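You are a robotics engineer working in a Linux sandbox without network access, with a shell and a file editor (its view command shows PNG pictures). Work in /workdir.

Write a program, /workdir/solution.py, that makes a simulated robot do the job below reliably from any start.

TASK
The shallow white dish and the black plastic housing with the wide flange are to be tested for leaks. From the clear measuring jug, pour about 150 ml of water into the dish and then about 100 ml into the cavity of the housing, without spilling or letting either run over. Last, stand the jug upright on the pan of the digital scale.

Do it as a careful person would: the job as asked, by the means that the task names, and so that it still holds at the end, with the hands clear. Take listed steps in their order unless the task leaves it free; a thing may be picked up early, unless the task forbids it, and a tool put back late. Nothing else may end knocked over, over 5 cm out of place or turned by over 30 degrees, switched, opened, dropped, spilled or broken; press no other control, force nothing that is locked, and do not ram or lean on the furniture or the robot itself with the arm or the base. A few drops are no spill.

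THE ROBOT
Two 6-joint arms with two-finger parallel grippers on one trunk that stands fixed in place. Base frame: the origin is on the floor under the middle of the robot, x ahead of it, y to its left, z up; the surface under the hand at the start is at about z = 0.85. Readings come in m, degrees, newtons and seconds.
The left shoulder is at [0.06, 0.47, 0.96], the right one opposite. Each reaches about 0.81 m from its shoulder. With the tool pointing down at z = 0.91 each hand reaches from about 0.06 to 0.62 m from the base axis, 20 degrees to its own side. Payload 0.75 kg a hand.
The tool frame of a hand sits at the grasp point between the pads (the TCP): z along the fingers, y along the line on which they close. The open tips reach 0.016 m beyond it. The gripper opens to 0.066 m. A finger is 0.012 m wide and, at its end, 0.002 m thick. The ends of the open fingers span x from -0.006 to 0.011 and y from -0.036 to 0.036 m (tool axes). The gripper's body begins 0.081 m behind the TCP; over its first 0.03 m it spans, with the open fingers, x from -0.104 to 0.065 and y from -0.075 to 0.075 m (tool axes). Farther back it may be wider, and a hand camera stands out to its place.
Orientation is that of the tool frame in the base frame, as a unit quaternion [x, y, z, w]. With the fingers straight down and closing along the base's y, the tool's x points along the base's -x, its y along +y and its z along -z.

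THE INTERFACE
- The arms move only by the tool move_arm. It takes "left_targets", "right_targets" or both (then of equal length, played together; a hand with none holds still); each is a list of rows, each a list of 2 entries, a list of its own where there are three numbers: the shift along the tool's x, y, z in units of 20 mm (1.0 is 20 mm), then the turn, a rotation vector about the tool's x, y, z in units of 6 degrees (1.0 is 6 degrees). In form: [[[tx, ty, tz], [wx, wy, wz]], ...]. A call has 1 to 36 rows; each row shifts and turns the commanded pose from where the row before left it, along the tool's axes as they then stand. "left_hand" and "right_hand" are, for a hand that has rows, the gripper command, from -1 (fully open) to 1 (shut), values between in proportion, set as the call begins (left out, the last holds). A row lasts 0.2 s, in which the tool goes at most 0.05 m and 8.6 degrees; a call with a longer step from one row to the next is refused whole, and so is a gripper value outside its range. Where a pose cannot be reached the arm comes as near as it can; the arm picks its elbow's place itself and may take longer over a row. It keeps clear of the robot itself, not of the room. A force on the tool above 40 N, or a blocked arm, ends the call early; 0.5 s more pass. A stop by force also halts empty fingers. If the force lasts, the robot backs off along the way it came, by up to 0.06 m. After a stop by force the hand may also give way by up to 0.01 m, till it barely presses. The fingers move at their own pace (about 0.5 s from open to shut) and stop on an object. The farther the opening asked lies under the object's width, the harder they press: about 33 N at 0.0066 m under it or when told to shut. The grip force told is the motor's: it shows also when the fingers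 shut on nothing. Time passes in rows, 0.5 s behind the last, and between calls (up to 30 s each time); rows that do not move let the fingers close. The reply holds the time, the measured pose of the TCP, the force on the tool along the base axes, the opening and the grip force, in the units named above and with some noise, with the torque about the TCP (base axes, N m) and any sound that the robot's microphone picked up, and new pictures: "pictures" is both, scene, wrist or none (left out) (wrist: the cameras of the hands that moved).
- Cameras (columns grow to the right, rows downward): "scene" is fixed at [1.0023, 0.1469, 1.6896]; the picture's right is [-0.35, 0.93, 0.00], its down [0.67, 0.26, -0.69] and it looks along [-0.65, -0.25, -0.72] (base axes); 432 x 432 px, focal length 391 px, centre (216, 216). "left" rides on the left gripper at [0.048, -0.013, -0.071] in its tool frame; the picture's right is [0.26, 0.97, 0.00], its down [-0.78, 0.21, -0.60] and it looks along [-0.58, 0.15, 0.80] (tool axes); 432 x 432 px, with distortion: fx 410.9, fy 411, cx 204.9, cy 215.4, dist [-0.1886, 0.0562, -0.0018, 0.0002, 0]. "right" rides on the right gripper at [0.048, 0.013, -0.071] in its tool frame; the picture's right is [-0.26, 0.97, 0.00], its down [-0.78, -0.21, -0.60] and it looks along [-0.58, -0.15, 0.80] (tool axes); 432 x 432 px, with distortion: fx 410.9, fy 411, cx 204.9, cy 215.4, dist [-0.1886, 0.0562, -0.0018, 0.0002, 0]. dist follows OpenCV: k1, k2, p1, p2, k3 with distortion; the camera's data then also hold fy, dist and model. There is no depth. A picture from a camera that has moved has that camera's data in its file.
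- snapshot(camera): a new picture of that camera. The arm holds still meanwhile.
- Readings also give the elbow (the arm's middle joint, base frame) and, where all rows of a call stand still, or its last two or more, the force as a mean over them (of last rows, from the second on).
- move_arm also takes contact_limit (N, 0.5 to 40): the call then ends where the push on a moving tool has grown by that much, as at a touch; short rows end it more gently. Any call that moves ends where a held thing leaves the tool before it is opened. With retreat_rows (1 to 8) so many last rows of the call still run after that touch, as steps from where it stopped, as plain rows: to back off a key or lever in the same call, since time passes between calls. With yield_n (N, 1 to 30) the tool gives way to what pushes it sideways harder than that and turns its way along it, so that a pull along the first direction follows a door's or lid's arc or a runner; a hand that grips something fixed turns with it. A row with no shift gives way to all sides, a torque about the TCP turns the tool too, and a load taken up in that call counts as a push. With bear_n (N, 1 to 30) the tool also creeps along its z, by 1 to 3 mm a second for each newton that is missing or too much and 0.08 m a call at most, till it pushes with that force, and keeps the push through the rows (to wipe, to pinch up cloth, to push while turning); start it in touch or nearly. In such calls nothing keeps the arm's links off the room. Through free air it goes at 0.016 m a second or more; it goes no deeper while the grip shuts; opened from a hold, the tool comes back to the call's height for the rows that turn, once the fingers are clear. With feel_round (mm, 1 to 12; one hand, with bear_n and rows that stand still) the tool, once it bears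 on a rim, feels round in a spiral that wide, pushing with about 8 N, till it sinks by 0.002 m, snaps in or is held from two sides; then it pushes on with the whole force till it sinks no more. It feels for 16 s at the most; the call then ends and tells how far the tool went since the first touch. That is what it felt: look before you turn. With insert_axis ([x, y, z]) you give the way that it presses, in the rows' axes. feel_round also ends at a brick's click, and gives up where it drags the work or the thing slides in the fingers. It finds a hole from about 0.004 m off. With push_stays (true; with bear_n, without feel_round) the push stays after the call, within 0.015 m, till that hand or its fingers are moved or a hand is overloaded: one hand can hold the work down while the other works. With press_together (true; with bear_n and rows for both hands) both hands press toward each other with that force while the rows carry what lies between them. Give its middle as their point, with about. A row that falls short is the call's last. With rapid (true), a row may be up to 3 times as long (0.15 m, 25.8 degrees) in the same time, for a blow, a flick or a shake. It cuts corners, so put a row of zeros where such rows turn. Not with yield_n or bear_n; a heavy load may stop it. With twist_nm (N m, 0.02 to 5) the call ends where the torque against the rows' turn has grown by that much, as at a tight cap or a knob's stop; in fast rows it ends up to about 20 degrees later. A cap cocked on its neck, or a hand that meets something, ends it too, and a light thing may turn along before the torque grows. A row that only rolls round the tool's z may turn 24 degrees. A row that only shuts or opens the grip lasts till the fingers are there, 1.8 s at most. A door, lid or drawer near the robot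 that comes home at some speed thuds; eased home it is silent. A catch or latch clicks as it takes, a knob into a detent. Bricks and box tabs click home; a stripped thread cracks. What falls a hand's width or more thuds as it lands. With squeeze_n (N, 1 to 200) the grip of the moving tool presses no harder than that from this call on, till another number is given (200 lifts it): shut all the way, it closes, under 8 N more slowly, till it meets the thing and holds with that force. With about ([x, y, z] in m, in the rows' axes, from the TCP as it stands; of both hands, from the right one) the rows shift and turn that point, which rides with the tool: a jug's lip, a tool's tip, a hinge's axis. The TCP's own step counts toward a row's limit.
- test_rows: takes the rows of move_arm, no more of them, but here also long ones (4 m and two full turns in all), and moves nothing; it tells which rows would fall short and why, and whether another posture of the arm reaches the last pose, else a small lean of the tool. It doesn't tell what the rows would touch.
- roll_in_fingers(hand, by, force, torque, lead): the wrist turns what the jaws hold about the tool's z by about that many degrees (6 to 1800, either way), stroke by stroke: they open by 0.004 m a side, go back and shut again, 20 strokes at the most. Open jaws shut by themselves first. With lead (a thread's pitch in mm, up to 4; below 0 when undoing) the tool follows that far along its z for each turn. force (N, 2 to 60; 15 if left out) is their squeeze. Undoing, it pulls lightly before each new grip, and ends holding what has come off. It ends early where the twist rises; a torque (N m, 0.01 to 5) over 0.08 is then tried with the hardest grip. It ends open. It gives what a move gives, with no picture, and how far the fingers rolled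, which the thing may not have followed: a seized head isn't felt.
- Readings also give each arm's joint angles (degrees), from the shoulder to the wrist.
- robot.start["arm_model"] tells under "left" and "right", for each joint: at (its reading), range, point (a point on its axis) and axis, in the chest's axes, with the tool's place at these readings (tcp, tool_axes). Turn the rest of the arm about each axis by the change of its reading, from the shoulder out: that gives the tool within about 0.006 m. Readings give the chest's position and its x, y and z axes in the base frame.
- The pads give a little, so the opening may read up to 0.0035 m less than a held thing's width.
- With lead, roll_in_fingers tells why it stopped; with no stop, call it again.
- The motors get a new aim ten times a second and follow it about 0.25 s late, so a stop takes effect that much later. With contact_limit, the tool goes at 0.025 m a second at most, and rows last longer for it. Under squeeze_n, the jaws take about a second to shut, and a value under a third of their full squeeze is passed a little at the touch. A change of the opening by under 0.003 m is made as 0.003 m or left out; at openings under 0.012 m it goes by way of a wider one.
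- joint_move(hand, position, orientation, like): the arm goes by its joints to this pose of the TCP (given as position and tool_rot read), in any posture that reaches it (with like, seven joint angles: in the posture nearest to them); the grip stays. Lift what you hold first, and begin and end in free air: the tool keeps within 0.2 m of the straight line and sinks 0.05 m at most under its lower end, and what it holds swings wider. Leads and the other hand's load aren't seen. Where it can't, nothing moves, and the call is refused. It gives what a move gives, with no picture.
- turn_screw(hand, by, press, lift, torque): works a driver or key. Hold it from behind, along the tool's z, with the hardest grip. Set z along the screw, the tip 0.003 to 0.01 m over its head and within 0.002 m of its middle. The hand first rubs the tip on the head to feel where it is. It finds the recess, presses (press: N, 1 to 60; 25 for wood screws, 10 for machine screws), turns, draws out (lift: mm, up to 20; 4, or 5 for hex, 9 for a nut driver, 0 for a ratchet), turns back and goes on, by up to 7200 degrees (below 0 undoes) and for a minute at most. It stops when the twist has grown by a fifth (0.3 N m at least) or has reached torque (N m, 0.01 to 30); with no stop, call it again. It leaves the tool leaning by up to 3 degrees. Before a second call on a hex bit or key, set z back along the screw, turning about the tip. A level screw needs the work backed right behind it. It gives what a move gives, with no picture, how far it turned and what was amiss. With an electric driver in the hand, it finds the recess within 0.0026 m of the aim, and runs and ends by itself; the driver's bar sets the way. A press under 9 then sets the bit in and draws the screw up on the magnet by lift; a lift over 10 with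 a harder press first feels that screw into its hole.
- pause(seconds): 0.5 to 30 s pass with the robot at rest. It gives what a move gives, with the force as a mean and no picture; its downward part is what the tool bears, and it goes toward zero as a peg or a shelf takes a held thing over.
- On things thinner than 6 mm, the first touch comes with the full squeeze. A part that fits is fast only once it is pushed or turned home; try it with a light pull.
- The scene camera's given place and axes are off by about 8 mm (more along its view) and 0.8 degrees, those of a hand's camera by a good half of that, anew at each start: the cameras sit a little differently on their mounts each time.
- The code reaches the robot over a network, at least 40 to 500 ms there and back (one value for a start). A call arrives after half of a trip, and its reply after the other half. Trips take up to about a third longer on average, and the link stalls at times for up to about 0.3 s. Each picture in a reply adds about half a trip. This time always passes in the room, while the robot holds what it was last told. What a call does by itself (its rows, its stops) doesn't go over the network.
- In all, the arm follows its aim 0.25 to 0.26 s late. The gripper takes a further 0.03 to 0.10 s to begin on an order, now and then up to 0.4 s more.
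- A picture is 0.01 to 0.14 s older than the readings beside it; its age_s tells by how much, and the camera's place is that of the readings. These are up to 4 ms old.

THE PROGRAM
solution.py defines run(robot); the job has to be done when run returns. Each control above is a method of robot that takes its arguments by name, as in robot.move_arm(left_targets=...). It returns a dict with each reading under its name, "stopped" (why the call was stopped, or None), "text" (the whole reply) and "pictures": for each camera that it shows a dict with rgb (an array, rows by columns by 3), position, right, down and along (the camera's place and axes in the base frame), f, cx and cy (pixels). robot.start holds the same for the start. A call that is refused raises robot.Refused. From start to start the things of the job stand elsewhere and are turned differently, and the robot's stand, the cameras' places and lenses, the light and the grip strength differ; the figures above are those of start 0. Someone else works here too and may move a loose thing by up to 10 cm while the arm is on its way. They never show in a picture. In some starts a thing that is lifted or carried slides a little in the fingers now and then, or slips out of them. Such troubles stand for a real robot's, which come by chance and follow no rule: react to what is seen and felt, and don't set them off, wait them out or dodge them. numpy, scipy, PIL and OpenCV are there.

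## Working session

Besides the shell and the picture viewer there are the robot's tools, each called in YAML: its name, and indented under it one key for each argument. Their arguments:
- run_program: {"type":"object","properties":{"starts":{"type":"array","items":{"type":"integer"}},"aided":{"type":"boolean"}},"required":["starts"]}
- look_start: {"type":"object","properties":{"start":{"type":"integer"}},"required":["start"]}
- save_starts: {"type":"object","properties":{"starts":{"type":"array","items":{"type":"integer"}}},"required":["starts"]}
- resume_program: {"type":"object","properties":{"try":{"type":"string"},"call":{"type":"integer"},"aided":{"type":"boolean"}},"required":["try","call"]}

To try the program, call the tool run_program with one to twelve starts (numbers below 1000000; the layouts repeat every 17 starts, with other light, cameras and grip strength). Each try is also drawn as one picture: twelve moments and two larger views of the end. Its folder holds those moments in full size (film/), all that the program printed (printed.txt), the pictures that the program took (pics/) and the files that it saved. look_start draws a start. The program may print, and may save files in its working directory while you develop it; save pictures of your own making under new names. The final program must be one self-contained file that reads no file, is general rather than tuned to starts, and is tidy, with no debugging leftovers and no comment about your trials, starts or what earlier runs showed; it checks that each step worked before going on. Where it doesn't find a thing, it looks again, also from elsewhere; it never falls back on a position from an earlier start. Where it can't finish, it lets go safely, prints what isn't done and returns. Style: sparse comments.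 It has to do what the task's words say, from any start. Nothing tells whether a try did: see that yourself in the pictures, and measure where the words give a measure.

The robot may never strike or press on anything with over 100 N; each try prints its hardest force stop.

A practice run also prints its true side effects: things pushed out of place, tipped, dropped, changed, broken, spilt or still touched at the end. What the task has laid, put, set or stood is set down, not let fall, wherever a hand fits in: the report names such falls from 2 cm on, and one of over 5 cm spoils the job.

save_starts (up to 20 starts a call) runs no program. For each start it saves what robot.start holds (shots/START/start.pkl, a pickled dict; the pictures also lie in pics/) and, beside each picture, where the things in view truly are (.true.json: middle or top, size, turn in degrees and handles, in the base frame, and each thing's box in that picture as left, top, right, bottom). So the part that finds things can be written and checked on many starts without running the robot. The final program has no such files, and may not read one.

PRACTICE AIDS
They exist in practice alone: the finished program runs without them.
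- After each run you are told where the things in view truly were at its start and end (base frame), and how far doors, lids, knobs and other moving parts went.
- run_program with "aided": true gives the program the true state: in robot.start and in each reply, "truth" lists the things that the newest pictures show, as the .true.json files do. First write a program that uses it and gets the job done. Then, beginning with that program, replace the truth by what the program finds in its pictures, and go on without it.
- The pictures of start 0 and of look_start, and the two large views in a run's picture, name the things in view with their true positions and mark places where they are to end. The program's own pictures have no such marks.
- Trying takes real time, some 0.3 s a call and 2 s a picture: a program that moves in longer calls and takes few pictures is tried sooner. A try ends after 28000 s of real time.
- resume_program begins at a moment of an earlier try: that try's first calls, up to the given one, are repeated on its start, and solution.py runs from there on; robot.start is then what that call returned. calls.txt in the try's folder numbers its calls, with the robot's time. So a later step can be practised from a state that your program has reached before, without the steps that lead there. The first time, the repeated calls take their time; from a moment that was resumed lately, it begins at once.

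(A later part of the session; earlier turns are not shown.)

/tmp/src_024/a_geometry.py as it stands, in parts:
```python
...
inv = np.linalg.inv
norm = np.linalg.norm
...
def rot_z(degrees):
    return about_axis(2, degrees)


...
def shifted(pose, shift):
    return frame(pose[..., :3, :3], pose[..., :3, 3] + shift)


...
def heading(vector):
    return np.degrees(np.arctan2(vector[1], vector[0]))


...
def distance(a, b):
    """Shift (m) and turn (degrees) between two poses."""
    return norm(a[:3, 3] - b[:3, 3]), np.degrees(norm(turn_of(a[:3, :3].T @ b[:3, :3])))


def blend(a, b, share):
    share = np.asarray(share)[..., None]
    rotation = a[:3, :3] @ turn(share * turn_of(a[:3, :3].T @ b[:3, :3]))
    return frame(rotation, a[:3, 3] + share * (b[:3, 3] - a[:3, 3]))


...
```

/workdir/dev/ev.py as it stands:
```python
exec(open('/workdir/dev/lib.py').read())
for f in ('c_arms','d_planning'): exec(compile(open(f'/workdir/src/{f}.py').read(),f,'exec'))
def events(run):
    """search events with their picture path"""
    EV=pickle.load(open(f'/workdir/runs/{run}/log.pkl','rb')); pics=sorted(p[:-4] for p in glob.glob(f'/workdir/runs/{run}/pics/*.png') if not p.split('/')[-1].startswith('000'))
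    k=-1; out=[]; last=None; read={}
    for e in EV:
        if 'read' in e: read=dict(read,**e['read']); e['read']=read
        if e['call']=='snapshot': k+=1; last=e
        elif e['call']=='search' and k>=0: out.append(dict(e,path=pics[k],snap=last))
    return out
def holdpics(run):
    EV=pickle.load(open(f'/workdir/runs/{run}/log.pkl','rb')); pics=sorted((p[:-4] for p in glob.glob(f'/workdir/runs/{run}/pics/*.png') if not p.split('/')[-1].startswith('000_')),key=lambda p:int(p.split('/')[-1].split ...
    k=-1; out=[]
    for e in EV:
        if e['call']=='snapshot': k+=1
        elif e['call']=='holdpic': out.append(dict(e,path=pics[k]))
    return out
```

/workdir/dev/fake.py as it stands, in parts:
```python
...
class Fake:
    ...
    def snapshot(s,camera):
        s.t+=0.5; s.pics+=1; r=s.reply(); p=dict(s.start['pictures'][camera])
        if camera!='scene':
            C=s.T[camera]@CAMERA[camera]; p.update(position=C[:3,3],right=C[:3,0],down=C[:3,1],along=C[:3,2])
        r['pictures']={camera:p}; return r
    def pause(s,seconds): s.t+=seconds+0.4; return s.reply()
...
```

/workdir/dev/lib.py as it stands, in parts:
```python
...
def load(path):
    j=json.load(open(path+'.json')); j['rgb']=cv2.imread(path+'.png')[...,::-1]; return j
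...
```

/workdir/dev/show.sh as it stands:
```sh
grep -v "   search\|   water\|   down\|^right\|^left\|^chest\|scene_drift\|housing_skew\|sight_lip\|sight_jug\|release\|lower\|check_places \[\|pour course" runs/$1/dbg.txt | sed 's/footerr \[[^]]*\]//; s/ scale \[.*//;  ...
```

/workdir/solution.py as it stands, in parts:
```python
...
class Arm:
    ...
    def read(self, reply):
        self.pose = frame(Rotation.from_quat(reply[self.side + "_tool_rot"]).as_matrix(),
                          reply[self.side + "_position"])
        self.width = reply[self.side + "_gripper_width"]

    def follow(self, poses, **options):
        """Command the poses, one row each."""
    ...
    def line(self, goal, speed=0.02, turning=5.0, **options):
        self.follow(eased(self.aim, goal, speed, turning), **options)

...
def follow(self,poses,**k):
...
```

```bash
cd /workdir && sed -n 325,455p src/e_job.py
```

```text
            return
        for drift in (before, after):
            if drift is not None:
                self.places = {kind: shifted(pose, self.drift - drift) for kind, pose in self.places.items()}
                self.drift = drift
        arm.line(arm.aim @ inv(arm.pose) @ standing @ grip, 0.015)
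        arm.settle(standing @ grip, 0.004, 2.0, 1)
        arm.grip(0.0)
        self.hold, self.grip, self.first_grip, self.gauged = hold, grip, None, False
        del self.places[JUG]
        self.check_grip()
        arm.line(shifted(arm.aim, 0.065 * UP), 0.012)
        self.check_grip()

    def rim_is_below(self, arm, standing):
        fit = search(self.view(arm.side), JUG, standing, (0.01, 0.01, 0.01), 1, range(1))[0]
        return fit.support[0] > 0.55 and norm(apply(fit.pose, RIM) - apply(standing, RIM)) < 0.02

    def scene_drift(self, standing):
        """How far the scene camera sees the standing jug off the place that the arm knows, or None."""
        surface = self.surface_under(standing)
        guess = shifted(standing, (surface - standing[2, 3]) * UP)
        fit = search(self.view("scene"), JUG, guess, (0.04, 0.04, 0), 2, range(-16, 17, 8))[0]
        if fit.quality < 0.55:
            return None
        eye, rim = fit.view.pose[:3, 3], apply(fit.pose, RIM)
        return eye + (rim - eye) * (eye[2] - surface - RIM[2]) / (eye - rim)[2] - apply(guess, RIM)

    def lower(self, standing):
        """Let the held jug down in short steps till the hand no longer follows."""
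        arm, stalls = self.holder, 0
        arm.settle(shifted(standing, 0.032 * UP) @ self.grip, 0.004, 1.5, 1)
        arm.line(shifted(arm.aim, -0.009 * UP), 0.006)
        for _ in range(9):
            before = arm.pose[2, 3]
            arm.line(shifted(arm.aim, -0.007 * UP), 0.004)
            stalls = stalls + 1 if before - arm.pose[2, 3] < 0.0035 else 0
            if stalls > (self.jug()[2, 3] > standing[2, 3] + 0.014):
                return
        raise Setback("the jug did not come to rest")

    def surface_under(self, jug):
        if SCALE in self.places and np.all(np.abs(apply(inv(self.places[SCALE]), jug[:3, 3])[:2]) < [0.085, 0.11]):
            return TABLE + SCALE.top
        return PLATE if jug[0, 3] < 0.21 else TABLE

    def release(self):
        arm, left = self.holder, self.jug()
        arm.grip(0.066)
        self.hold = None
        self.places[JUG] = frame(rot_z(heading(left[:3, 0])), [*left[:2, 3], self.surface_under(left)])
        arm.line(shifted(arm.pose, 0.09 * UP))

    def set_down(self, standing):
        self.make_way(self.observer.side, standing[:3, 3])
        self.carry(shifted(standing, 0.045 * UP))
        self.lower(standing)
        self.release()

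    # ------------------------------------------------------------ measuring and pouring

    def measure(self):
        """Hold the jug upright before the other hand's camera. Read the level and how the jug sits in the fingers."""
        arm, side = self.holder, self.observer.side
        inward = heading(STAND - SHOULDER[arm.side])
        shown = frame(rot_z(inward + 180 - self.hold[1]), STAND + 0.045 * UP)
        if self.posts.get(self.hold):
            self.travel(self.observer, self.posts[self.hold][0].tool)
        self.carry(shown)
        arm.settle(shown @ self.grip, 0.004, 1.5, 1)
        if not self.posts.get(self.hold):
            points = apply(shown, np.vstack([circle(0.05, 0, 8), circle(0.07, RIM[2], 12)]))
            tools = self.vantages(side, points, (40, 35, 45), (0.29, 0.33), lambda ways: 3 * ways @ toward(inward))
            self.posts[self.hold] = [Post(tool) for tool in tools]
        readings = []
        for post in self.posts[self.hold]:
            view, guess, spans = self.look(side, post.tool), self.jug(), [((0.04, 0.04, 0.035), 10)]
            if post.correction is not None:
                guess, spans = inv(post.correction) @ guess, spans + [((0.006, 0.006, 0), 3)]
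            rims = [search(view, JUG, guess, half, 4, range(-16, 17, 8), lean)[0] for half, lean in spans]
            fit = max((fit_water(rim, 16) for rim in rims), key=lambda fit: fit.support.sum())
            if fit.support.mean() > 0.66 and fit.support.min() > 0.4:
                readings.append((post, fit))
        if not readings:
            del self.posts[self.hold]
            self.misfits.append(self.hold)
            if self.misfits.count(self.hold) > 1:
                self.set_down(self.best_standing(STAND, self.way)[1])
            raise Setback("the water level could not be read")
        self.volume, self.gauged = np.median([volume_at(fit.shape[0]) for _, fit in readings]), True
        self.follow_slide(readings)

    def follow_slide(self, readings):
        """First readings take the jug's lean from the water and its height from the finger; later ones track it."""
        tool = self.holder.pose
        seen = [post.correction @ fit.pose for post, fit in readings if post.correction is not None]
        if seen:
            jug = mean_pose(seen)
        else:
            fits, meant = [fit for _, fit in readings], grip_of(self.hold)
            jug = mean_pose([plumb(fit) for fit in fits])
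            pinched = rot_z(heading(self.jug()[:3, 0]) - heading(jug[:3, 0])) @ self.grip[:3, 3]
            pinched[2] = meant[2, 3] + finger_height(fits, meant)
            jug = shifted(jug, tool[:3, 3] - apply(jug, pinched))
        for post, fit in readings:
            if post.correction is None:
                post.correction = jug @ inv(fit.pose)
        self.grip = inv(jug) @ tool
        if self.first_grip is None:
            self.first_grip = self.grip

    def pour_plan(self, vessel, side, grip, volume, former=None):
        """The best way to pour from that volume with that grip. A wide vessel is poured into on its near side."""
        place = self.places[vessel.kind][:3, 3]
        tilts = np.linspace(tilt_for(volume) - TILT_DOUBT - HOVER, tilt_for(volume - vessel.amount) + TILT_DOUBT, 7)
        courses, leeways = grid(np.arange(0, 360, 10.0), vessel.leeways).T
        inward, ways = unit((SHOULDER[side] - place) * [1, 1, 0]), toward(courses)
        mouths = place + leeways[:, None] * (inward - np.minimum(ways @ inward, 0)[:, None] * ways)
        jugs = np.array([vessel.poses(mouth, course, tilts) for mouth, course in zip(mouths, courses)])
        if vessel.kind is HOUSING:
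            backed = shifted(jugs[:, 0], step_back(courses) + vessel.headroom * UP)
            jugs = np.concatenate([backed[:, None], jugs], 1)
        q = joints(side, jugs @ grip)
        safety = self.room(side, bare=True).safety_along(jugs @ grip, shifted(jugs, 0.02 * UP))
        ease = (16 - strain(side, q, apply(jugs, 0.05 * UP), JUG_MASS + volume / 1000)) / 5
        merit = np.minimum(np.minimum(safety, ease).min(1), 0.8) - np.maximum(np.nan_to_num(np.ptp(q, axis=1).max(1)) - 40, 0) / 200
        if vessel.kind is HOUSING:
            watchers = place + 0.29 * toward(heading(SHOULDER[OTHER[side]] - place) + np.array([-25, 0, 25])) + 0.33 * UP
            hulls = arm_hull(side, np.nan_to_num(q))
            for eyes in (watchers, [self.first_picture.pose[:3, 3]]):
                merit -= 0.5 * (1 - np.max([lip_shows(eye, jugs, hulls).mean(1) for eye in eyes], 0))
```

```bash
cd /workdir && cat dev/log.py dev/sub.py dev/stale.py dev/brief.sh; sh dev/brief.sh 026_start97 | cut -c1-220 | head -60
```

```text
# ---- dev logging
import pickle
np.set_printoptions(precision=1, suppress=True, linewidth=220)
DBG=open('dbg.txt','w'); EV=[]; ST=dict(n=0,t=0,truth=None,job=None,pic=None)
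def dbg(*a): print('%3d %5.1f'%(ST['n'],ST['t']),*a,file=DBG,flush=True)
def tr(name):
    T=ST['truth']
    if not T: return None
    if isinstance(T,dict): T=T['things']
    T=[x for x in T if x['name']==name]; return T[0] if T else None
def true_jug(J=None,tcp=None,g=None):
    t=tr('measuring jug')
    if t is None: return None
    from scipy.optimize import least_squares
    c=np.array(t['centre']); h=np.array(t['handles'][0])
    def pose(x): return frame(turn(x[:3])@J[:3,:3],J[:3,3]+x[3:])
    def res(x):
        P=pose(x); return np.r_[(apply(P,[0.015,0,0.072])-c)/0.0004,(apply(P,[0.095,0,0.080])-h)/0.0004,(tilt_of(P)-t['tilt'])/0.4,x[:3]/0.1,(apply(P,g)-tcp)/0.012]
    return pose(least_squares(res,np.zeros(6)).x),t['tilt']
class Proxy:
    def __init__(s,r): s.r=r; s.start=r.start; s.Refused=r.Refused; ST['truth']=r.start.get('truth')
    def __getattr__(s,k):
        def f(**kw):
            r=getattr(s.r,k)(**kw); ST['n']+=1; ST['t']=r.get('time_s',ST['t']); ST['truth']=r.get('truth',ST['truth']); j=ST['job']
            EV.append(dict(n=ST['n'],call=k,t=ST['t'],truth=ST['truth'],hold=j.hold,grip=j.grip,read={x:r[x] for x in r if x.startswith(('left','right'))},aim={h:a.aim.copy() for h,a in j.arms.items()}))
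            if r.get('stopped'): dbg('STOPPED',r['stopped'][:100])
            snd=[l for l in r.get('text','').splitlines() if 'sound' in l.lower() or 'heard' in l.lower()]
            if snd: dbg('SOUND',snd)
            return r
        return f
_search=search
def search(view,kind,guess,half,count=3,yaws=None,lean=0):
    F=_search(view,kind,guess,half,count,yaws,lean); f=F[0]
    EV.append(dict(n=ST['n'],call='search',cam=view.camera,kind=kind.name,guess=guess,half=half,count=count,yaws=yaws,lean=lean,pose=f.pose,q=f.quality))
    if not (kind is not JUG and f.quality>0.7): dbg('   search',view.camera,kind.name,'q',[round(float(x.quality),2) for x in F[:2]],'off',(apply(f.pose,[0,0,kind.top])-apply(guess,[0,0,kind.top]))*1000,'rot',np.degrees(turn_of(guess[:3,:3].T@f.pose[:3,:3])))
    return F
_fit_water=fit_water
def fit_water(rim,sd):
    f=_fit_water(rim,sd); dbg('   water V %.1f'%volume_at(f.shape[0]),'slope',np.degrees(f.shape[1:3]),'sup',np.round(f.support*100)); return f
_fh=finger_height
def finger_height(fits,grip):
    h=_fh(fits,grip); dbg('finger %.1f'%(1000*h)); return h
def status(j):
    if not j.hold: return ''
    J=j.jug(); T=true_jug(J,j.holder.pose[:3,3],j.grip[:3,3]); s='read tilt %.1f w %.4f'%(angle_between(J[:3,2],UP),j.holder.width)
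    if T: s+=' | true tilt %d rot %s liperr %s footerr %s'%(T[1],np.degrees(turn_of(J[:3,:3].T@T[0][:3,:3])),(apply(T[0],LIP)-apply(J,LIP))*1000,(T[0][:3,3]-J[:3,3])*1000)
    return s
def hook(name,fmt):
    f=getattr(Job,name)
    def g(self,*a,**k):
        try: r=f(self,*a,**k)
        except Failure as e: dbg(name,'FAILED',str(e)[:90]); raise
        dbg(name,fmt(self,a,r)); return r
    setattr(Job,name,g)
def err_place(j,kind,pose):
    t=tr({'dish':'weighing dish','housing':'plastic housing','scale':'digital scale','jug':'measuring jug'}[kind.name])
    if t is None: return ''
    return (pose[:2,3]-(np.array(t['centre'])+rot_z(t['yaw'])@{'jug':[-0.015,0,0],'housing':[0.010,-0.002,0]}.get(kind.name,[0,0,0]))[:2])*1000
hook('survey',lambda j,a,r:[(k.name,err_place(j,k,p)) for k,p in j.places.items()])
hook('find',lambda j,a,r:(a[0].name,err_place(j,a[0],j.places[a[0]])))
hook('sight_jug',lambda j,a,r:(r,err_place(j,JUG,j.places[JUG]),'z %.1f'%(1000*j.places[JUG][2,3])))
hook('scene_drift',lambda j,a,r:None if r is None else r*1000)
hook('pick',lambda j,a,r:'%s %s %s'%(a[0],status(j),' '.join('%s %s'%(k.name,err_place(j,k,p)) for k,p in j.places.items())))
hook('measure',lambda j,a,r:'V=%.1f %s grip %s %s'%(j.volume,status(j),1000*(j.grip[:3,3]-grip_of(j.hold)[:3,3]),np.degrees(turn_of(grip_of(j.hold)[:3,:3]@j.grip[:3,:3].T))))
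hook('check_places',lambda j,a,r:'%s %s'%(err_place(j,a[0],j.places[a[0]]),status(j)))
def true_lip(j):
    J=j.jug(); T=true_jug(J,j.holder.pose[:3,3],j.grip[:3,3]); h=err_place(j,HOUSING,j.places[HOUSING])
    return (apply(T[0],LIP)-apply(J,LIP))*1000+np.r_[h,0] if T and len(h) else ''
hook('lip_error',lambda j,a,r:'%s true %s'%(1000*r,true_lip(j)))
_chart=lip_chart
def lip_chart(views,jugs,hand):
    C=_chart(views,jugs,hand); EV.append(dict(n=ST['n'],call='chart',cam=views[0].camera,jugs=jugs,hand=hand)); return C
hook('housing_skew',lambda j,a,r:'%s %s'%(a[0][0].camera,None if r is None else np.degrees(turn_of(r[:3,:3]))))
def _sl(j,a,r):
    EV.append(dict(n=ST['n'],call='sight',expected=a[1],true=true_lip(j),jug=j.jug(),known=j.places[HOUSING]))
    s=' '.join('az %.0f el %.0f s %.2f'%(heading(ray),-np.degrees(np.arcsin(ray[2])),sc.max()) for ray,sc in r)
    if len(r)==2: k=np.argmax(r[0][1]+r[1][1]); s+=' | joint %.2f %.2f cos %.2f'%(r[0][1][k],r[1][1][k],r[0][0]@r[1][0])
    return s
hook('sight_lip',_sl)
_pour=Job.pour
def pour(j,*a):
    dbg('plan course %d off %s merit %.2f onset %.1f goal %.1f lag %.1f'%(a[1].course,1000*(a[1].mouth-j.places[a[0].kind][:3,3])[:2],a[1].merit,tilt_for(j.volume),tilt_for(a[2]),a[3])); return _pour(j,*a)
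Job.pour=pour
hook('lookout',lambda j,a,r:'%s'%(r and r.plain.sum()))
_sw=Lookout.sees_water
def sw(L,v):
    level,plain=L.level,L.plain; r=_sw(L,v); rise=L.level-cv2.dilate(level,disc(1))-np.median(L.level-level); j=ST['job']
    dbg('   watch' if not r else ' WATER','%.2f'%tilt_of(j.jug()),np.sum(plain&(rise>L.step)),plain.sum(),'%.3f'%(np.sort(rise[plain])[-5] if plain.sum()>5 else 0),status(j)[:60] if r else ''); return r
Lookout.sees_water=sw
hook('lower',lambda j,a,r:'foot %.1f %s'%(1000*(j.jug()[2,3]-a[0][2,3]),status(j)))
hook('release',lambda j,a,r:err_place(j,JUG,j.places[JUG]))
hook('on_pan',lambda j,a,r:r)
_follow=Arm.follow
def follow(self,poses,**k):
    poses=list(poses); z0=self.pose[2,3]; dz=poses[-1][2,3]-self.aim[2,3]; _follow(self,poses,**k); j=ST['job']
    if j.hold and j.hold[0]==self.side:
        if len(poses)==12 and np.allclose(poses[-1],poses[0]):
            T=true_jug(j.jug(),self.pose[:3,3],j.grip[:3,3]); v=''
            if T:
                K=min((DISH,HOUSING),key=lambda K:norm(j.places[K][:2,3]-apply(T[0],LIP)[:2])); d=np.r_[-err_place(j,K,T[0]@frame(origin=LIP)),0] if len(err_place(j,K,T[0])) else np.zeros(3)
                v='mouth ahead/left %s lipz %.0f'%((d@rot_z(heading(T[0][:3,2])))[:2],1000*(apply(T[0],LIP)[2]-TABLE))
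            dbg('  TOP',status(j),v,'q',joints(self.side,self.pose))
        elif -0.0095<dz<-0.0065 and len(poses)<5: dbg('   down %.1f of %.1f foot %.1f'%(1000*(z0-self.pose[2,3]),-1000*dz,1000*j.jug()[2,3]),(tr('measuring jug') or {}).get('foot_top_z',''))
Arm.follow=follow
_cg=Job.check_grip
def cg(self):
    if HOLDPICS: self.robot.snapshot(camera=self.holder.side); EV.append(dict(n=ST['n'],call='holdpic',hold=self.hold,grip=self.grip,pose=self.holder.pose,truth=ST['truth'],by=__import__('sys')._getframe(1).f_code.co_name))
    _cg(self)
Job.check_grip=cg; HOLDPICS=False
_init=Job.__init__
def init(self,robot): _init(self,robot); ST['job']=self
Job.__init__=init
_run=run
def run(robot):
    try: _run(Proxy(robot))
    finally: pickle.dump(EV,open('log.pkl','wb'))
def sub(f,a,b):
    s=open(f).read(); assert s.count(a)==1,(f,a,s.count(a)); open(f,'w').write(s.replace(a,b))
def between(f,a,b,new):
    s=open(f).read(); assert s.count(a)==1,(f,a,s.count(a)); i=s.index(a); k=s.index(b,i); open(f,'w').write(s[:i]+new+s[k:])
T='src/b2_things.py'; P='src/d_planning.py'; J='src/e_job.py'; V='src/b_vision.py'; A='src/c_arms.py'; G='src/a_geometry.py'


# ---- dev: stale beliefs, as if the things had been moved since they were seen
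def stale(j,kind):
    rng=ST.setdefault('rng',np.random.default_rng(int(abs(j.robot.start['pictures']['scene']['position'][0])*1e6)))
    for _ in range(50):
        d=toward(rng.uniform(0,360))*rng.uniform(0.05,0.1); p=j.places[kind][:3,3]+d
        if 0.31<p[0]<0.6 and all(norm((p-q[:3,3])[:2])>0.17 for k,q in j.places.items() if k is not kind): break
    j.places[kind]=shifted(j.places[kind]@frame(rot_z(rng.uniform(-25,25)*(kind is not SCALE))),d); dbg('STALE',kind.name,1000*d)
_survey=Job.survey
def survey(j): _survey(j); stale(j,JUG)
Job.survey=survey
_fill=Job.fill
def fill(j,v): stale(j,v.kind); _fill(j,v)
Job.fill=fill
_sos=Job.stand_on_scale
def sos(j): stale(j,SCALE); _sos(j)
Job.stand_on_scale=sos
sh dev/show.sh $1 | grep "plan\|WATER\|TOP\|measure\|lookout\|pick\|finger\|FAILED\|lip_error\|STOP\|SOUND\|STALE\|find" | sed 's/ w 0.00[0-9]*//; s/ onset/ on/; s/^ *\([0-9]*\) [0-9.]* /\1 /; s/ grip \[.*//'
11 pick ('right', -35, 24) rt 3.4 tt 2 liperr [-3.5 -0.9 2.3] 
19 finger 5.5
19 measure V=337.1 rt 4.6 tt 5 liperr [-4.8 0.1 0.8]
19 plan course 150 off [-34.2 -33.6] merit 0.59 on 57.9 goal 65.5 lag -5.0
24 lookout None
27 TOP rt 60.6 tt 58 liperr [-2.2 1.7 0.6] mouth [-12.7 -37.8] lipz 111
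36 measure V=321.5 rt 0.7 tt 2 liperr [-1.5 1.7 1.1]
36 plan course 150 off [-34.2 -33.6] merit 0.60 on 58.5 goal 65.6 lag 1.7
45 TOP rt 67.6 tt 66 liperr [-1.8 -2.1 -1.3] mouth [-13.9 -41.6] lipz 99
53 measure V=189.8 rt 4.0 tt 4 liperr [-6.5 -1.1 -1.2]
76 pick ('left', 35, 0) rt 2.7 tt 2 liperr [-2.7 -1.1 -1.3] 
84 finger -2.0
84 measure V=183.2 rt 1.7 tt 1 liperr [-8.1 -4.8 5.8]
84 plan course 250 off [0. 0.] merit 0.65 on 65.8 goal 73.5 lag -5.0
94 lip_error [12. 0. 14.] true [13.6 -2.4 3.2]
102 lip_error [14. -4. 14.] true [11.3 -1.7 3.2]
106 lookout 2966
150 WATER 69.69 83 2912 1.386 rt 69.7 tt 66 
153 TOP rt 77.8 tt 71 liperr [ -5.2 -10.2 4.8] mouth [10.4 3. ] lipz 104
161 measure V=104.2 rt 12.0 tt 12 liperr [-6.8 -5.3 7.5]
181 pick ('left', 35, 0) rt 3.4 tt 2 liperr [-3.6 -3.7 2. ] 
188 measure V=101.6 rt 1.8 tt 1 liperr [-5.7 -5.8 4.3]
188 plan course 250 off [0. 0.] merit 0.65 on 71.8 goal 73.7 lag -0.2
198 lip_error [10. -2. 6.] true [16.3 -5.2 3.8]
202 lookout None
205 TOP rt 73.7 tt 68 liperr [ -7. -14.2 2. ] mouth [8.8 0.8] lipz 118
214 measure V=104.0 rt 4.9 tt 6 liperr [-9.4 -4.1 6.8]
214 plan course 250 off [0. 0.] merit 0.66 on 71.5 goal 73.9 lag -0.2
224 lip_error [10. 8. 0.] true [14.9 3.4 1. ]
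231 lip_error [12. 6. 2.] true [14.5 3.6 0.1]
235 lookout None
238 TOP rt 74.0 tt 71 liperr [-4. -5.4 -1. ] mouth [11.8 0.6] lipz 118
247 measure V=97.2 rt 0.8 tt 3 liperr [-4.1 -8. 5.7]
247 plan course 250 off [0. 0.] merit 0.66 on 72.2 goal 74.1 lag 1.6
257 lip_error [12. 4. 2.] true [13.3 1. 0.8]
262 lookout None
265 TOP rt 76.1 tt 72 liperr [ -2.8 -10.8 1. ] mouth [ 9.1 -2. ] lipz 121
274 measure V=94.1 rt 3.7 tt 4 liperr [-8.9 -3.1 3.3]
296 pick ('right', -35, 0) rt 2.1 tt 4 liperr [-4.8 3.6 5.7] 
```

```bash
cd /workdir && for r in 026_start74 026_start99; do echo == $r; sh dev/show.sh $r | grep "plan\|WATER\|TOP\|measure\|pick\|check_places\|FAILED" | sed 's/ onset/ on/; s/^ *\([0-9]*\) [0-9.]* /\1 /; s/liperr.*//' | cut -c1-170 | head -16; done; cat dev/rel.py; python dev/rel.py 026_start99 18 50 | cut -c1-150
```

```text
== 026_start74
9 pick ('right', -57, 35) rt 2.4 w 0.0069 tt 1 
16 measure V=313.9 rt 2.4 w 0.0069 tt 1 
16 plan course 140 off [0. 0.] merit 0.80 on 58.9 goal 67.0 lag -5.0
26 TOP rt 62.3 w 0.0069 tt 60 
35 measure V=293.5 rt 2.8 w 0.0062 tt 3 
35 plan course 140 off [0. 0.] merit 0.70 on 59.8 goal 67.1 lag 2.5
45 TOP rt 69.6 w 0.0056 tt 70 
54 measure V=135.0 rt 4.7 w 0.0050 tt 4 
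76 pick ('left', 35, 0) rt 0.8 w 0.0025 tt 0 
84 measure V=129.1 rt 2.7 w 0.0025 tt 0 
84 plan course 230 off [0. 0.] merit 0.36 on 69.5 goal 80.4 lag -5.0
154 WATER 76.70 392 2851 1.745 rt 76.7 w 0.0025 tt 70 lip
158 TOP rt 87.6 w 0.0024 tt 81 
167 measure FAILED the water level could not be read
178 measure V=25.9 rt 5.9 w 0.0024 tt 6 
200 pick ('right', -35, 0) rt 2.0 w 0.0036 tt 5 
== 026_start99
9 pick ('right', -57, 35) rt 3.3 w 0.0078 tt 2 
16 measure V=316.7 rt 4.5 w 0.0071 tt 4 
16 plan course 110 off [-45. -16.4] merit 0.25 on 58.7 goal 66.8 lag -5.0
58 WATER 60.84 69 2338 0.092 rt 60.8 w 0.0065 tt 58 
60 TOP rt 69.6 w 0.0061 tt 67 
71 measure V=178.5 rt 1.2 w 0.0061 tt 2 
91 pick ('right', -57, 35) rt 3.4 w 0.0082 tt 1 
98 measure V=182.2 rt 1.9 w 0.0082 tt 2 
98 plan course 110 off [-32.8 -11.9] merit 0.47 on 65.8 goal 66.9 lag 2.8
107 TOP rt 70.1 w 0.0065 tt 74 
118 measure V=89.5 rt 6.2 w 0.0065 tt 6 
137 pick ('left', 35, 0) rt 0.8 w 0.0037 tt 3 
145 measure V=82.3 rt 4.8 w 0.0037 tt 3 
exec(open('/workdir/dev/ev.py').read())
from scipy.optimize import least_squares
def pose_of(r,s): return frame(Rotation.from_quat(r[s+'_tool_rot']).as_matrix(),r[s+'_position'])
def true_jug(T,J,tcp,g):
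    T=T['things'] if isinstance(T,dict) else T; t=[x for x in T if x['name']=='measuring jug']
    if not t: return None
    t=t[0]; c=np.array(t['centre']); h=np.array(t['handles'][0])
    def pose(x): return frame(turn(x[:3])@J[:3,:3],J[:3,3]+x[3:])
    def res(x):
        P=pose(x); return np.r_[(apply(P,[0.015,0,0.072])-c)/0.0004,(apply(P,[0.095,0,0.080])-h)/0.0004,(tilt_of(P)-t['tilt'])/0.4,x[:3]/0.1,(apply(P,g)-tcp)/0.012]
    return pose(least_squares(res,np.zeros(6)).x)
if __name__=='__main__':
    run,a,b=sys.argv[1],int(sys.argv[2]),int(sys.argv[3]); read={}; np.set_printoptions(precision=1)
    for e in pickle.load(open(f'runs/{run}/log.pkl','rb')):
        if 'read' not in e: continue
        read.update(e['read'])
        if a<=e['n']<=b and e['hold'] and e['call']=='move_arm' and e['hold'][0]+'_position' in e['read']:
            s=e['hold'][0]; tool=pose_of(read,s); g=rim_grip(*e['hold'][1:]); J=tool@inv(g); T=true_jug(e['truth'],tool@inv(e['grip']),tool[:3,3],e['grip'][:3,3])
            if T is None: continue
            print(e['n'],'t%.0f'%e['t'],'w%.1f'%(1000*read[s+'_gripper_width']),'tilt %.1f'%tilt_of(T),'rot',np.degrees(turn_of(J[:3,:3].T@T[:3,:3])),'tcp',(apply(inv(T),tool[:3,3])-g[:3,3])*1000,'low %.0f'%(1000*apply(T,circle(0.05,0,32))[:,2].min()-850),'foot',(T[:3,3]*1000).round()[:2],'F',np.round(read[s+'_force']))
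19 t50 w6.5 tilt 45.8 rot [  4.9   1.1 -10.2] tcp [ 5.1 14.5  5. ] low 40 foot [ 663. -374.] F [-18. -13.  -6.]
20 t50 w6.5 tilt 45.8 rot [  6.8   1.1 -10.2] tcp [ 4.9 15.6  5.6] low 41 foot [ 667. -373.] F [-13. -10.  -5.]
21 t52 w6.5 tilt 48.9 rot [  3.8   1.1 -10.8] tcp [ 6.  13.3  4.7] low 49 foot [ 666. -379.] F [-0. -2.  0.]
23 t53 w6.5 tilt 49.8 rot [  8.5   1.  -10.3] tcp [ 5.6 17.5  6.8] low 49 foot [ 671. -378.] F [-2. -2.  0.]
25 t54 w6.5 tilt 49.8 rot [ 7.1  1.3 -9.8] tcp [ 5.1 15.9  5.7] low 47 foot [ 669. -379.] F [-7. -7. -2.]
27 t55 w6.5 tilt 50.8 rot [  6.4   0.7 -10.3] tcp [ 6.  15.2  5.6] low 47 foot [ 668. -380.] F [-5. -5. -2.]
29 t56 w6.5 tilt 50.8 rot [  6.2   1.3 -10.4] tcp [ 5.5 15.6  5.6] low 48 foot [ 668. -380.] F [4. 2. 2.]
31 t56 w6.5 tilt 51.9 rot [  5.5   0.7 -11. ] tcp [ 6.1 14.9  5.7] low 47 foot [ 668. -381.] F [-4. -3. -0.]
33 t58 w6.5 tilt 51.9 rot [  4.6   1.1 -10.4] tcp [ 6.1 14.6  4.9] low 46 foot [ 665. -382.] F [-5. -4. -2.]
35 t58 w6.5 tilt 52.8 rot [  5.7   0.9 -10.8] tcp [ 5.7 15.   5.9] low 47 foot [ 668. -382.] F [-1. -2.  1.]
37 t59 w6.5 tilt 53.8 rot [  8.    0.4 -10.5] tcp [ 6.2 17.   7. ] low 44 foot [ 670. -382.] F [-13. -10.  -3.]
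39 t60 w6.5 tilt 53.8 rot [  8.    0.9 -10.4] tcp [ 5.5 16.8  7.1] low 46 foot [ 670. -382.] F [-7. -7. -1.]
41 t61 w6.5 tilt 53.8 rot [  6.    1.2 -10.3] tcp [ 5.3 15.5  5.3] low 46 foot [ 668. -382.] F [-11. -10.  -3.]
43 t62 w6.5 tilt 54.8 rot [  6.2   0.9 -10.1] tcp [ 5.9 15.7  6. ] low 47 foot [ 668. -383.] F [-4. -4.  0.]
45 t63 w6.5 tilt 54.8 rot [  8.1   1.2 -10.1] tcp [ 5.5 17.   7. ] low 46 foot [ 670. -382.] F [-6. -5. -0.]
47 t64 w6.5 tilt 55.9 rot [  4.5   0.7 -10.6] tcp [ 6.  13.8  5.2] low 46 foot [ 666. -385.] F [-10.  -8.  -1.]
49 t65 w6.5 tilt 56.8 rot [  8.1   0.7 -10.8] tcp [ 6.1 17.1  7.3] low 48 foot [ 672. -383.] F [3. 1. 2.]
```

```bash
cd /workdir && for r in 026_start73 025_start73 026_start90; do echo == $r; sh dev/show.sh $r | grep "plan\|WATER\|TOP\|measure\|pick\|FAILED\|lookout" | sed 's/ onset/ on/; s/^ *\([0-9]*\) [0-9.]* /\1 /; s/ grip \[.*//; s/ w 0.00[0-9]*//; s/liperr \[[^]]*\]//' | cut -c1-150 | tail -12; done; cat /tmp/sp.py; sed -n 1,75p src/b2_things.py
```

```text
== 026_start73
87 TOP rt 69.3 tt 67  mouth [ 0.8 -32.8] lipz 105
95 measure V=159.7 rt 0.2 tt 1 
95 plan course 140 off [-16.7 -11. ] merit 0.72 on 67.3 goal 68.1 lag 1.7
104 TOP rt 70.0 tt 68  mouth [ 6.2 -28.7] lipz 76
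113 measure V=149.2 rt 3.6 tt 4 
134 pick ('left', 35, 0) rt 1.7 tt 6  
142 measure V=147.9 rt 9.5 tt 10 
142 plan course 250 off [0. 0.] merit 0.75 on 68.1 goal 77.6 lag -5.0
164 lookout 2083
194 WATER 68.32 327 2047 1.568 rt 68.3 tt 68 
198 TOP rt 78.1 tt 78  mouth [5.6 5.3] lipz 120
207 measure V=48.2 rt 0.8 tt 2 
== 025_start73
83 plan course 120 off [0. 0.] merit 0.69 on 59.3 goal 67.1 lag -5.0
89 lookout 2064
121 WATER 60.33 9 2163 0.046 rt 60.3 tt 59 
124 TOP rt 69.0 tt 67  mouth [-4.8 -7.8] lipz 88
132 measure V=168.1 rt 1.7 tt 2 
151 pick ('left', 35, 0) rt 1.3 tt 6  
159 measure V=164.1 rt 8.9 tt 10 
159 plan course 250 off [0. 0.] merit 0.76 on 67.0 goal 75.6 lag -5.0
181 lookout 2018
219 WATER 69.90 219 1973 1.464 rt 69.9 tt 67 
222 TOP rt 78.4 tt 75  mouth [ 4.7 -3.9] lipz 121
231 measure V=66.2 rt 5.3 tt 5 
== 026_start90
16 plan course 140 off [0. 0.] merit 0.80 on 58.4 goal 66.3 lag -5.0
23 lookout 2024
53 WATER 59.21 157 2010 0.094 rt 59.2 tt 58 
55 TOP rt 67.7 tt 66  mouth [ 5.2 -12.2] lipz 99
63 measure V=179.8 rt 1.4 tt 3 
85 pick ('left', 35, 0) rt 1.4 tt 6  
93 measure V=182.9 rt 10.3 tt 10 
93 plan course 250 off [0. 0.] merit 0.77 on 65.8 goal 73.5 lag -5.0
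116 lookout 2402
146 WATER 66.39 507 2383 1.527 rt 66.4 tt 66 
149 TOP rt 74.3 tt 74  mouth [7.9 2.4] lipz 136
158 measure V=86.9 rt 1.2 tt 1 
__name__='x'; exec(open('/workdir/dev/rel.py').read())
run=sys.argv[1]; a,b=int(sys.argv[2]),int(sys.argv[3]); read={}; np.set_printoptions(precision=0); H=None
EV=pickle.load(open(f'runs/{run}/log.pkl','rb')); pics=sorted((p[:-4] for p in glob.glob(f'runs/{run}/pics/*.png') if not p.split('/')[-1].startswith('000_')),key=lambda p:int(p.split('/')[-1].split('_')[0])); k=-1; ims=[]
for e in EV:
    if 'read' not in e: continue
    read.update(e['read']); T=e['truth']; T=T['things'] if isinstance(T,dict) else T
    h=truth_of(T,'housing'); H=h if h is not None else H
    if e['call']=='snapshot': k+=1
    if a<=e['n']<=b and e['hold']:
        s=e['hold'][0]; tool=pose_of(read,s); J=true_jug(e['truth'],tool@inv(e['grip']),tool[:3,3],e['grip'][:3,3])
        if e['call']=='move_arm': print(e['n'],'tilt %.0f'%tilt_of(J),'lip from cavity (ahead,left,up)',1000*(apply(J,LIP)-(H@FLANGE)[:3,3])@rot_z(heading(J[:3,2])),'flange normal',100*(H@FLANGE)[:3,2]@rot_z(heading(J[:3,2])))
        else:
            v=vw(pics[k]); c=(v.locate(apply(H@FLANGE,[0,0,0.01]))*2).astype(int).clip(250,864-250); ims.append(draw(v,None,None,2)[c[1]-250:c[1]+250,c[0]-250:c[0]+250])
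ims.append(cv2.resize(cv2.imread(f'runs/{run}/film/09_337s.png'),(500,500)))
tile(ims[-3:],3)


# ---------------------------------------------------------------- things

RIM, LIP = np.array([0, 0, 0.144]), np.array([-0.071, 0, 0.144])
FLOOR, FLOOR_RADIUS, TAPER = 0.003, 0.0487, 0.068
PAN = np.array([0, 0.018, 0.018])
FLANGE = frame(rot_y(14.3), [0, 0, 0.076])
RING = circle(1.0, 0.0, 72)
SPOUT = 0.0116 * np.exp(-(np.arccos(-RING[:, 0]) / 0.3) ** 2)
RIM_LINE = RING * (0.059 + SPOUT)[:, None] + RIM
NEAR_LIP = RIM_LINE[26:47:2]


def ring(radius, z):
    return RING * radius + [0, 0, z]


SHELL = [ring(0.0497, 0), ring(0.0563, 0.1), RIM_LINE]


def rectangle(x, y, z, corner, count):
    """A loop of evenly spaced points with half sides x and y."""
    arcs = circle(corner, z, 32)
    arcs[:, :2] += np.sign(circle(1, 0, 32) @ rot_z(-1))[:, :2] * [x - corner, y - corner]
    arcs = np.vstack([arcs, arcs[:1]])
    length = np.r_[0, np.cumsum(norm(np.diff(arcs, axis=0), axis=1))]
    at = (np.arange(count) + 0.5) / count * length[-1]
    return np.stack([np.interp(at, length, column) for column in arcs.T], 1)


def facing(eye):
    return RING[:, :2] @ unit(eye[:2])


def rim_contours(eye):
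    return [Contour(RIM_LINE, RIDGE, 0.025)]


def water_contours(eye, level, slope_x=0.0, slope_y=0.0):
    z = level + (FLOOR_RADIUS + TAPER * (level - FLOOR)) * (RING[:, :2] @ [slope_x, slope_y])
    edge = RING * (FLOOR_RADIUS + TAPER * (z - FLOOR))[:, None] + np.outer(z, [0, 0, 1])
    return [Contour(edge, MATT, 0.025, facing(eye) < -0.3), Contour(edge, DARK, 0.025, facing(eye) > 0.5)]


def floor_contours(eye):
    return [Contour(ring(FLOOR_RADIUS, FLOOR), BRIGHT, 0.025, facing(eye) > 0.4)]


def jug_contours(eye, *water):
    return rim_contours(eye) + floor_contours(eye) + water_contours(eye, *water)


def weighed_contours(eye):
    return rim_contours(eye) + [Contour(SHELL[0], DARK, 0.05, facing(eye) > -0.2)]


def dish_contours(eye):
    wall_shows = RING[:, :2] @ eye[:2] - 0.094 > 0.27 * (eye[2] - 0.022)
    return [Contour(np.where(wall_shows[:, None], ring(0.088, 0), ring(0.094, 0.022)), BRIGHT, 0.3)]


def housing_contours(eye, every=1):
    return [Contour(apply(FLANGE, ring(0.04, -0.005)[::every]), DARK, 0.12),
            Contour(apply(FLANGE, ring(0.0677, 0)[::every]), BRIGHT, 0.06)]


def scale_contours(eye):
    return [Contour(rectangle(0.085, 0.11, 0.018, 0.015, 72), BRIGHT, 0.15),
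            Contour(circle(0.009, 0.018, 16) + [0.055, -0.086, 0], DARK, 0.15)]


def edge(start, end, count):
    return Contour(np.linspace([*start, 0], [*end, 0], count + 2), DARK, 0.1, slice(1, -1))
```

```bash
cd /workdir && ls runs/026_start73/film; grep -n "" runs/026_start73/calls.txt | sed -n '193,203p' | cut -c1-160; sed -i 's/^ims.append.*$//; s/tile(ims\[-3:\],3)/tile(ims[-3:],3) if ims else 0/' /tmp/sp.py; python /tmp/sp.py 026_start73 186 202 | cut -c1-140; python /tmp/sp.py 026_start90 144 152 | cut -c1-140;  python /tmp/sp.py 025_start73 217 226 | cut -c1-140
```

```text
00_0s.png
01_35s.png
02_82s.png
03_122s.png
04_132s.png
05_140s.png
06_209s.png
07_272s.png
08_306s.png
09_337s.png
10_401s.png
11_422s.png
193:193 349.0 s move_arm
194:194 349.3 s snapshot
195:195 357.4 s move_arm
196:196 358.4 s move_arm
197:197 359.6 s move_arm
198:198 362.7 s move_arm
199:199 366.5 s move_arm
200:200 370.9 s move_arm
201:201 377.1 s move_arm
202:202 378.1 s move_arm
203:203 378.3 s snapshot
187 tilt 67 lip from cavity (ahead,left,up) [-12.  -1.  58.] flange normal [-8. 23. 97.]
189 tilt 67 lip from cavity (ahead,left,up) [-9. -7. 58.] flange normal [-10.  23.  97.]
191 tilt 68 lip from cavity (ahead,left,up) [-10.  -3.  57.] flange normal [-9. 23. 97.]
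193 tilt 68 lip from cavity (ahead,left,up) [-10.   2.  57.] flange normal [-8. 23. 97.]
195 tilt 77 lip from cavity (ahead,left,up) [-7. -1. 45.] flange normal [-9. 23. 97.]
196 tilt 77 lip from cavity (ahead,left,up) [-5. -5. 45.] flange normal [-10.  23.  97.]
197 tilt 78 lip from cavity (ahead,left,up) [-7. -1. 45.] flange normal [-9. 23. 97.]
198 tilt 78 lip from cavity (ahead,left,up) [-6. -5. 44.] flange normal [-10.  23.  97.]
199 tilt 59 lip from cavity (ahead,left,up) [-16.  -5.  90.] flange normal [-8. 24. 97.]
200 tilt 59 lip from cavity (ahead,left,up) [-16.  -5.  91.] flange normal [-8. 24. 97.]
201 tilt 1 lip from cavity (ahead,left,up) [ 95. 444.  87.] flange normal [-23. -10.  97.]
202 tilt 1 lip from cavity (ahead,left,up) [-443.  107.   91.] flange normal [  9. -23.  97.]
145 tilt 66 lip from cavity (ahead,left,up) [-11.   1.  71.] flange normal [-8. 23. 97.]
147 tilt 73 lip from cavity (ahead,left,up) [-8. -0. 61.] flange normal [-9. 23. 97.]
148 tilt 73 lip from cavity (ahead,left,up) [-8.  4. 61.] flange normal [-8. 23. 97.]
149 tilt 74 lip from cavity (ahead,left,up) [-8. -2. 60.] flange normal [-9. 23. 97.]
150 tilt 57 lip from cavity (ahead,left,up) [-18.  -6. 102.] flange normal [-8. 24. 97.]
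151 tilt 57 lip from cavity (ahead,left,up) [-16. -11. 105.] flange normal [-10.  23.  97.]
152 tilt 1 lip from cavity (ahead,left,up) [-439.  112.   92.] flange normal [  9. -23.  97.]
218 tilt 67 lip from cavity (ahead,left,up) [-8.  1. 55.] flange normal [-8. 24. 97.]
220 tilt 75 lip from cavity (ahead,left,up) [-4. -3. 44.] flange normal [-9. 23. 97.]
221 tilt 75 lip from cavity (ahead,left,up) [-5.  4. 45.] flange normal [-7. 24. 97.]
222 tilt 75 lip from cavity (ahead,left,up) [-5.  4. 45.] flange normal [-7. 24. 97.]
223 tilt 57 lip from cavity (ahead,left,up) [-14. -11.  61.] flange normal [-9. 23. 97.]
224 tilt 57 lip from cavity (ahead,left,up) [-14. -11.  62.] flange normal [-9. 23. 97.]
225 tilt 4 lip from cavity (ahead,left,up) [-356.  284.   87.] flange normal [ -1. -25.  97.]
226 tilt 4 lip from cavity (ahead,left,up) [-448.   81.   90.] flange normal [ 10. -22.  97.]
```

```bash
cd /workdir && cp -r src /tmp/src_026 && cat > dev/spill_exp.py <<'EOF'
import sys,pickle,numpy as np
run,a,b,hold_n=sys.argv[1],int(sys.argv[2]),int(sys.argv[3]),0
shift=[float(x) for x in sys.argv[4].split(',')]; pace=float(sys.argv[5]); rise=float(sys.argv[6]); pics=int(sys.argv[7])
EV={e['n']:e for e in pickle.load(open(f'runs/{run}/log.pkl','rb')) if 'read' in e}
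side=EV[a]['hold'][0]; other='right' if side=='left' else 'left'
src=''.join(open(f'src/{f}.py').read() for f in ('a_geometry','b_vision','b2_things','c_arms','d_planning'))
src+=f'''

def run(robot):
    a,b,grip=np.array({EV[a]['aim'][side].tolist()}),np.array({EV[b]['aim'][side].tolist()}),np.array({EV[a]['grip'].tolist()})
    arm=Arm(robot,{side!r}); arm.aim=a
    J=a@inv(grip); d=rot_z(heading(J[:3,2]))@np.array({shift})/1000
    if norm(d)>0: arm.line(shifted(a,d),0.005)
    a,b=shifted(a,d),shifted(b,d); ang=distance(a,b)[1]; n=int(ang/{pace})+1
    P=blend(a,b,np.arange(1,n+1)/n)
    for part in np.array_split(P,max({pics},1)):
        arm.follow(part,**(dict(pictures='none')))
        if {pics}: robot.snapshot(camera={other!r})
    arm.follow([arm.aim]*12)
    robot.snapshot(camera={other!r})
    back=blend(b,a,np.r_[np.arange(0,ang+4,2.0),[ang+4]*4]/ang)
    arm.follow(shifted(back,np.outer(np.minimum(0.008*np.arange(len(back)),{rise}),[0,0,1])))
    robot.snapshot(camera={other!r})
    robot.pause(seconds=3)
    robot.snapshot(camera={other!r})
'''
open('solution.py','w').write(src)
EOF
sed -n 60,112p src/a_geometry.py | grep -n "def blend" -A8; python dev/spill_exp.py 026_start73 189 197 0,0,0 0.25 0.03 4; python -c "import solution"
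```

```text
29:def blend(a, b, share):
30-    share = np.asarray(share)[..., None]
31-    rotation = a[:3, :3] @ turn(share * turn_of(a[:3, :3].T @ b[:3, :3]))
32-    return frame(rotation, a[:3, 3] + share * (b[:3, 3] - a[:3, 3]))
33-
34-
35-def mean_pose(poses):
36-    poses = np.array(poses)
37-    return frame(Rotation.from_matrix(poses[:, :3, :3]).mean().as_matrix(), poses[:, :3, 3].mean(0))
```

resume_program:
  try: "026_start73"
  call: 189

```text
start 73: the program ran to its end; ended at 371 s after 14 calls; force stops 0; side effects: jug tipped; jug is still touched; picture: runs/027_start73/film.png
truly, at the start (base frame, m): measuring jug middle [0.364, -0.319, 0.922], turned -81.0 degrees; weighing dish middle [0.57, -0.125, 0.861], turned -18.0 degrees; plastic housing middle [0.37, 0.298, 0.9], turned -46.0 degrees; digital scale pan top [0.325, -0.029, 0.868], turned 0.0 degrees; digital scale middle [0.325, -0.047, 0.859], turned 0.0 degrees; digital scale tare button middle [0.38, -0.133, 0.869], slid to -0.0 (shut 0.0, open 0.002)
truly, at the end (base frame, m): measuring jug middle [0.408, 0.4, 1.055], turned 83.0 degrees; weighing dish middle [0.57, -0.125, 0.861], turned -18.0 degrees; plastic housing middle [0.37, 0.298, 0.9], turned -46.0 degrees; digital scale pan top [0.325, -0.029, 0.868], turned 0.0 degrees; digital scale middle [0.325, -0.047, 0.859], turned 0.0 degrees; round part middle [0.349, 0.691, 0.884], turned -150.0 degrees; round part middle [0.516, 0.691, 0.884], turned -160.0 degrees; digital scale tare button middle [0.38, -0.133, 0.869], slid to -0.0 (shut 0.0, open 0.002); bezel ring middle [0.772, 0.262, 0.961], turned -90.0 degrees
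truly, parts that move: digital scale tare button slides from 0 (shut) to 2 (open) mm: -0 at the start, -0 to -0 on the way, -0 at the end; last chain link turns from -4 (shut) to 46 (open) degrees: -0 at the start, -0 to -0 on the way, -0 at the end; twelfth chain link turns from -4 (shut) to 46 (open) degrees: -0 at the start, -0 to -0 on the way, -0 at the end; eleventh chain link turns from -4 (shut) to 46 (open) degrees: -0 at the start, -0 to -0 on the way, -0 at the end; tenth chain link turns from -4 (shut) to 46 (open) degrees: 0 at the start, 0 to 0 on the way, 0 at the end; first chain link turns from -4 (shut) to 46 (open) degrees: 1.5 at the start, 1.5 to 1.5 on the way, 1.5 at the end; ninth chain link turns from -4 (shut) to 46 (open) degrees: 0 at the start, 0 to 0 on the way, 0 at the end; eighth chain link turns from -4 (shut) to 46 (open) degrees: 0 at the start, 0 to 0 on the way, 0 at the end
```

```bash
cd /workdir && ls runs/027_start73/pics; python - <<'EOF'
import cv2,glob,numpy as np
ps=[p for p in sorted(glob.glob('runs/027_start73/pics/*.png')) if '000_' not in p][-7:]
ims=[cv2.resize(cv2.imread(p)[70:370,60:360],(450,450),interpolation=cv2.INTER_CUBIC) for p in ps]
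while len(ims)%4: ims.append(np.zeros_like(ims[0]))
cv2.imwrite('/tmp/a.png',np.vstack([np.hstack(ims[i:i+4]) for i in range(0,len(ims),4)]))
EOF
```

```text
227_right.json
227_right.png
229_right.json
229_right.png
231_right.json
231_right.png
233_right.json
233_right.png
235_right.json
235_right.png
237_right.json
237_right.png
240_right.json
240_right.png
```

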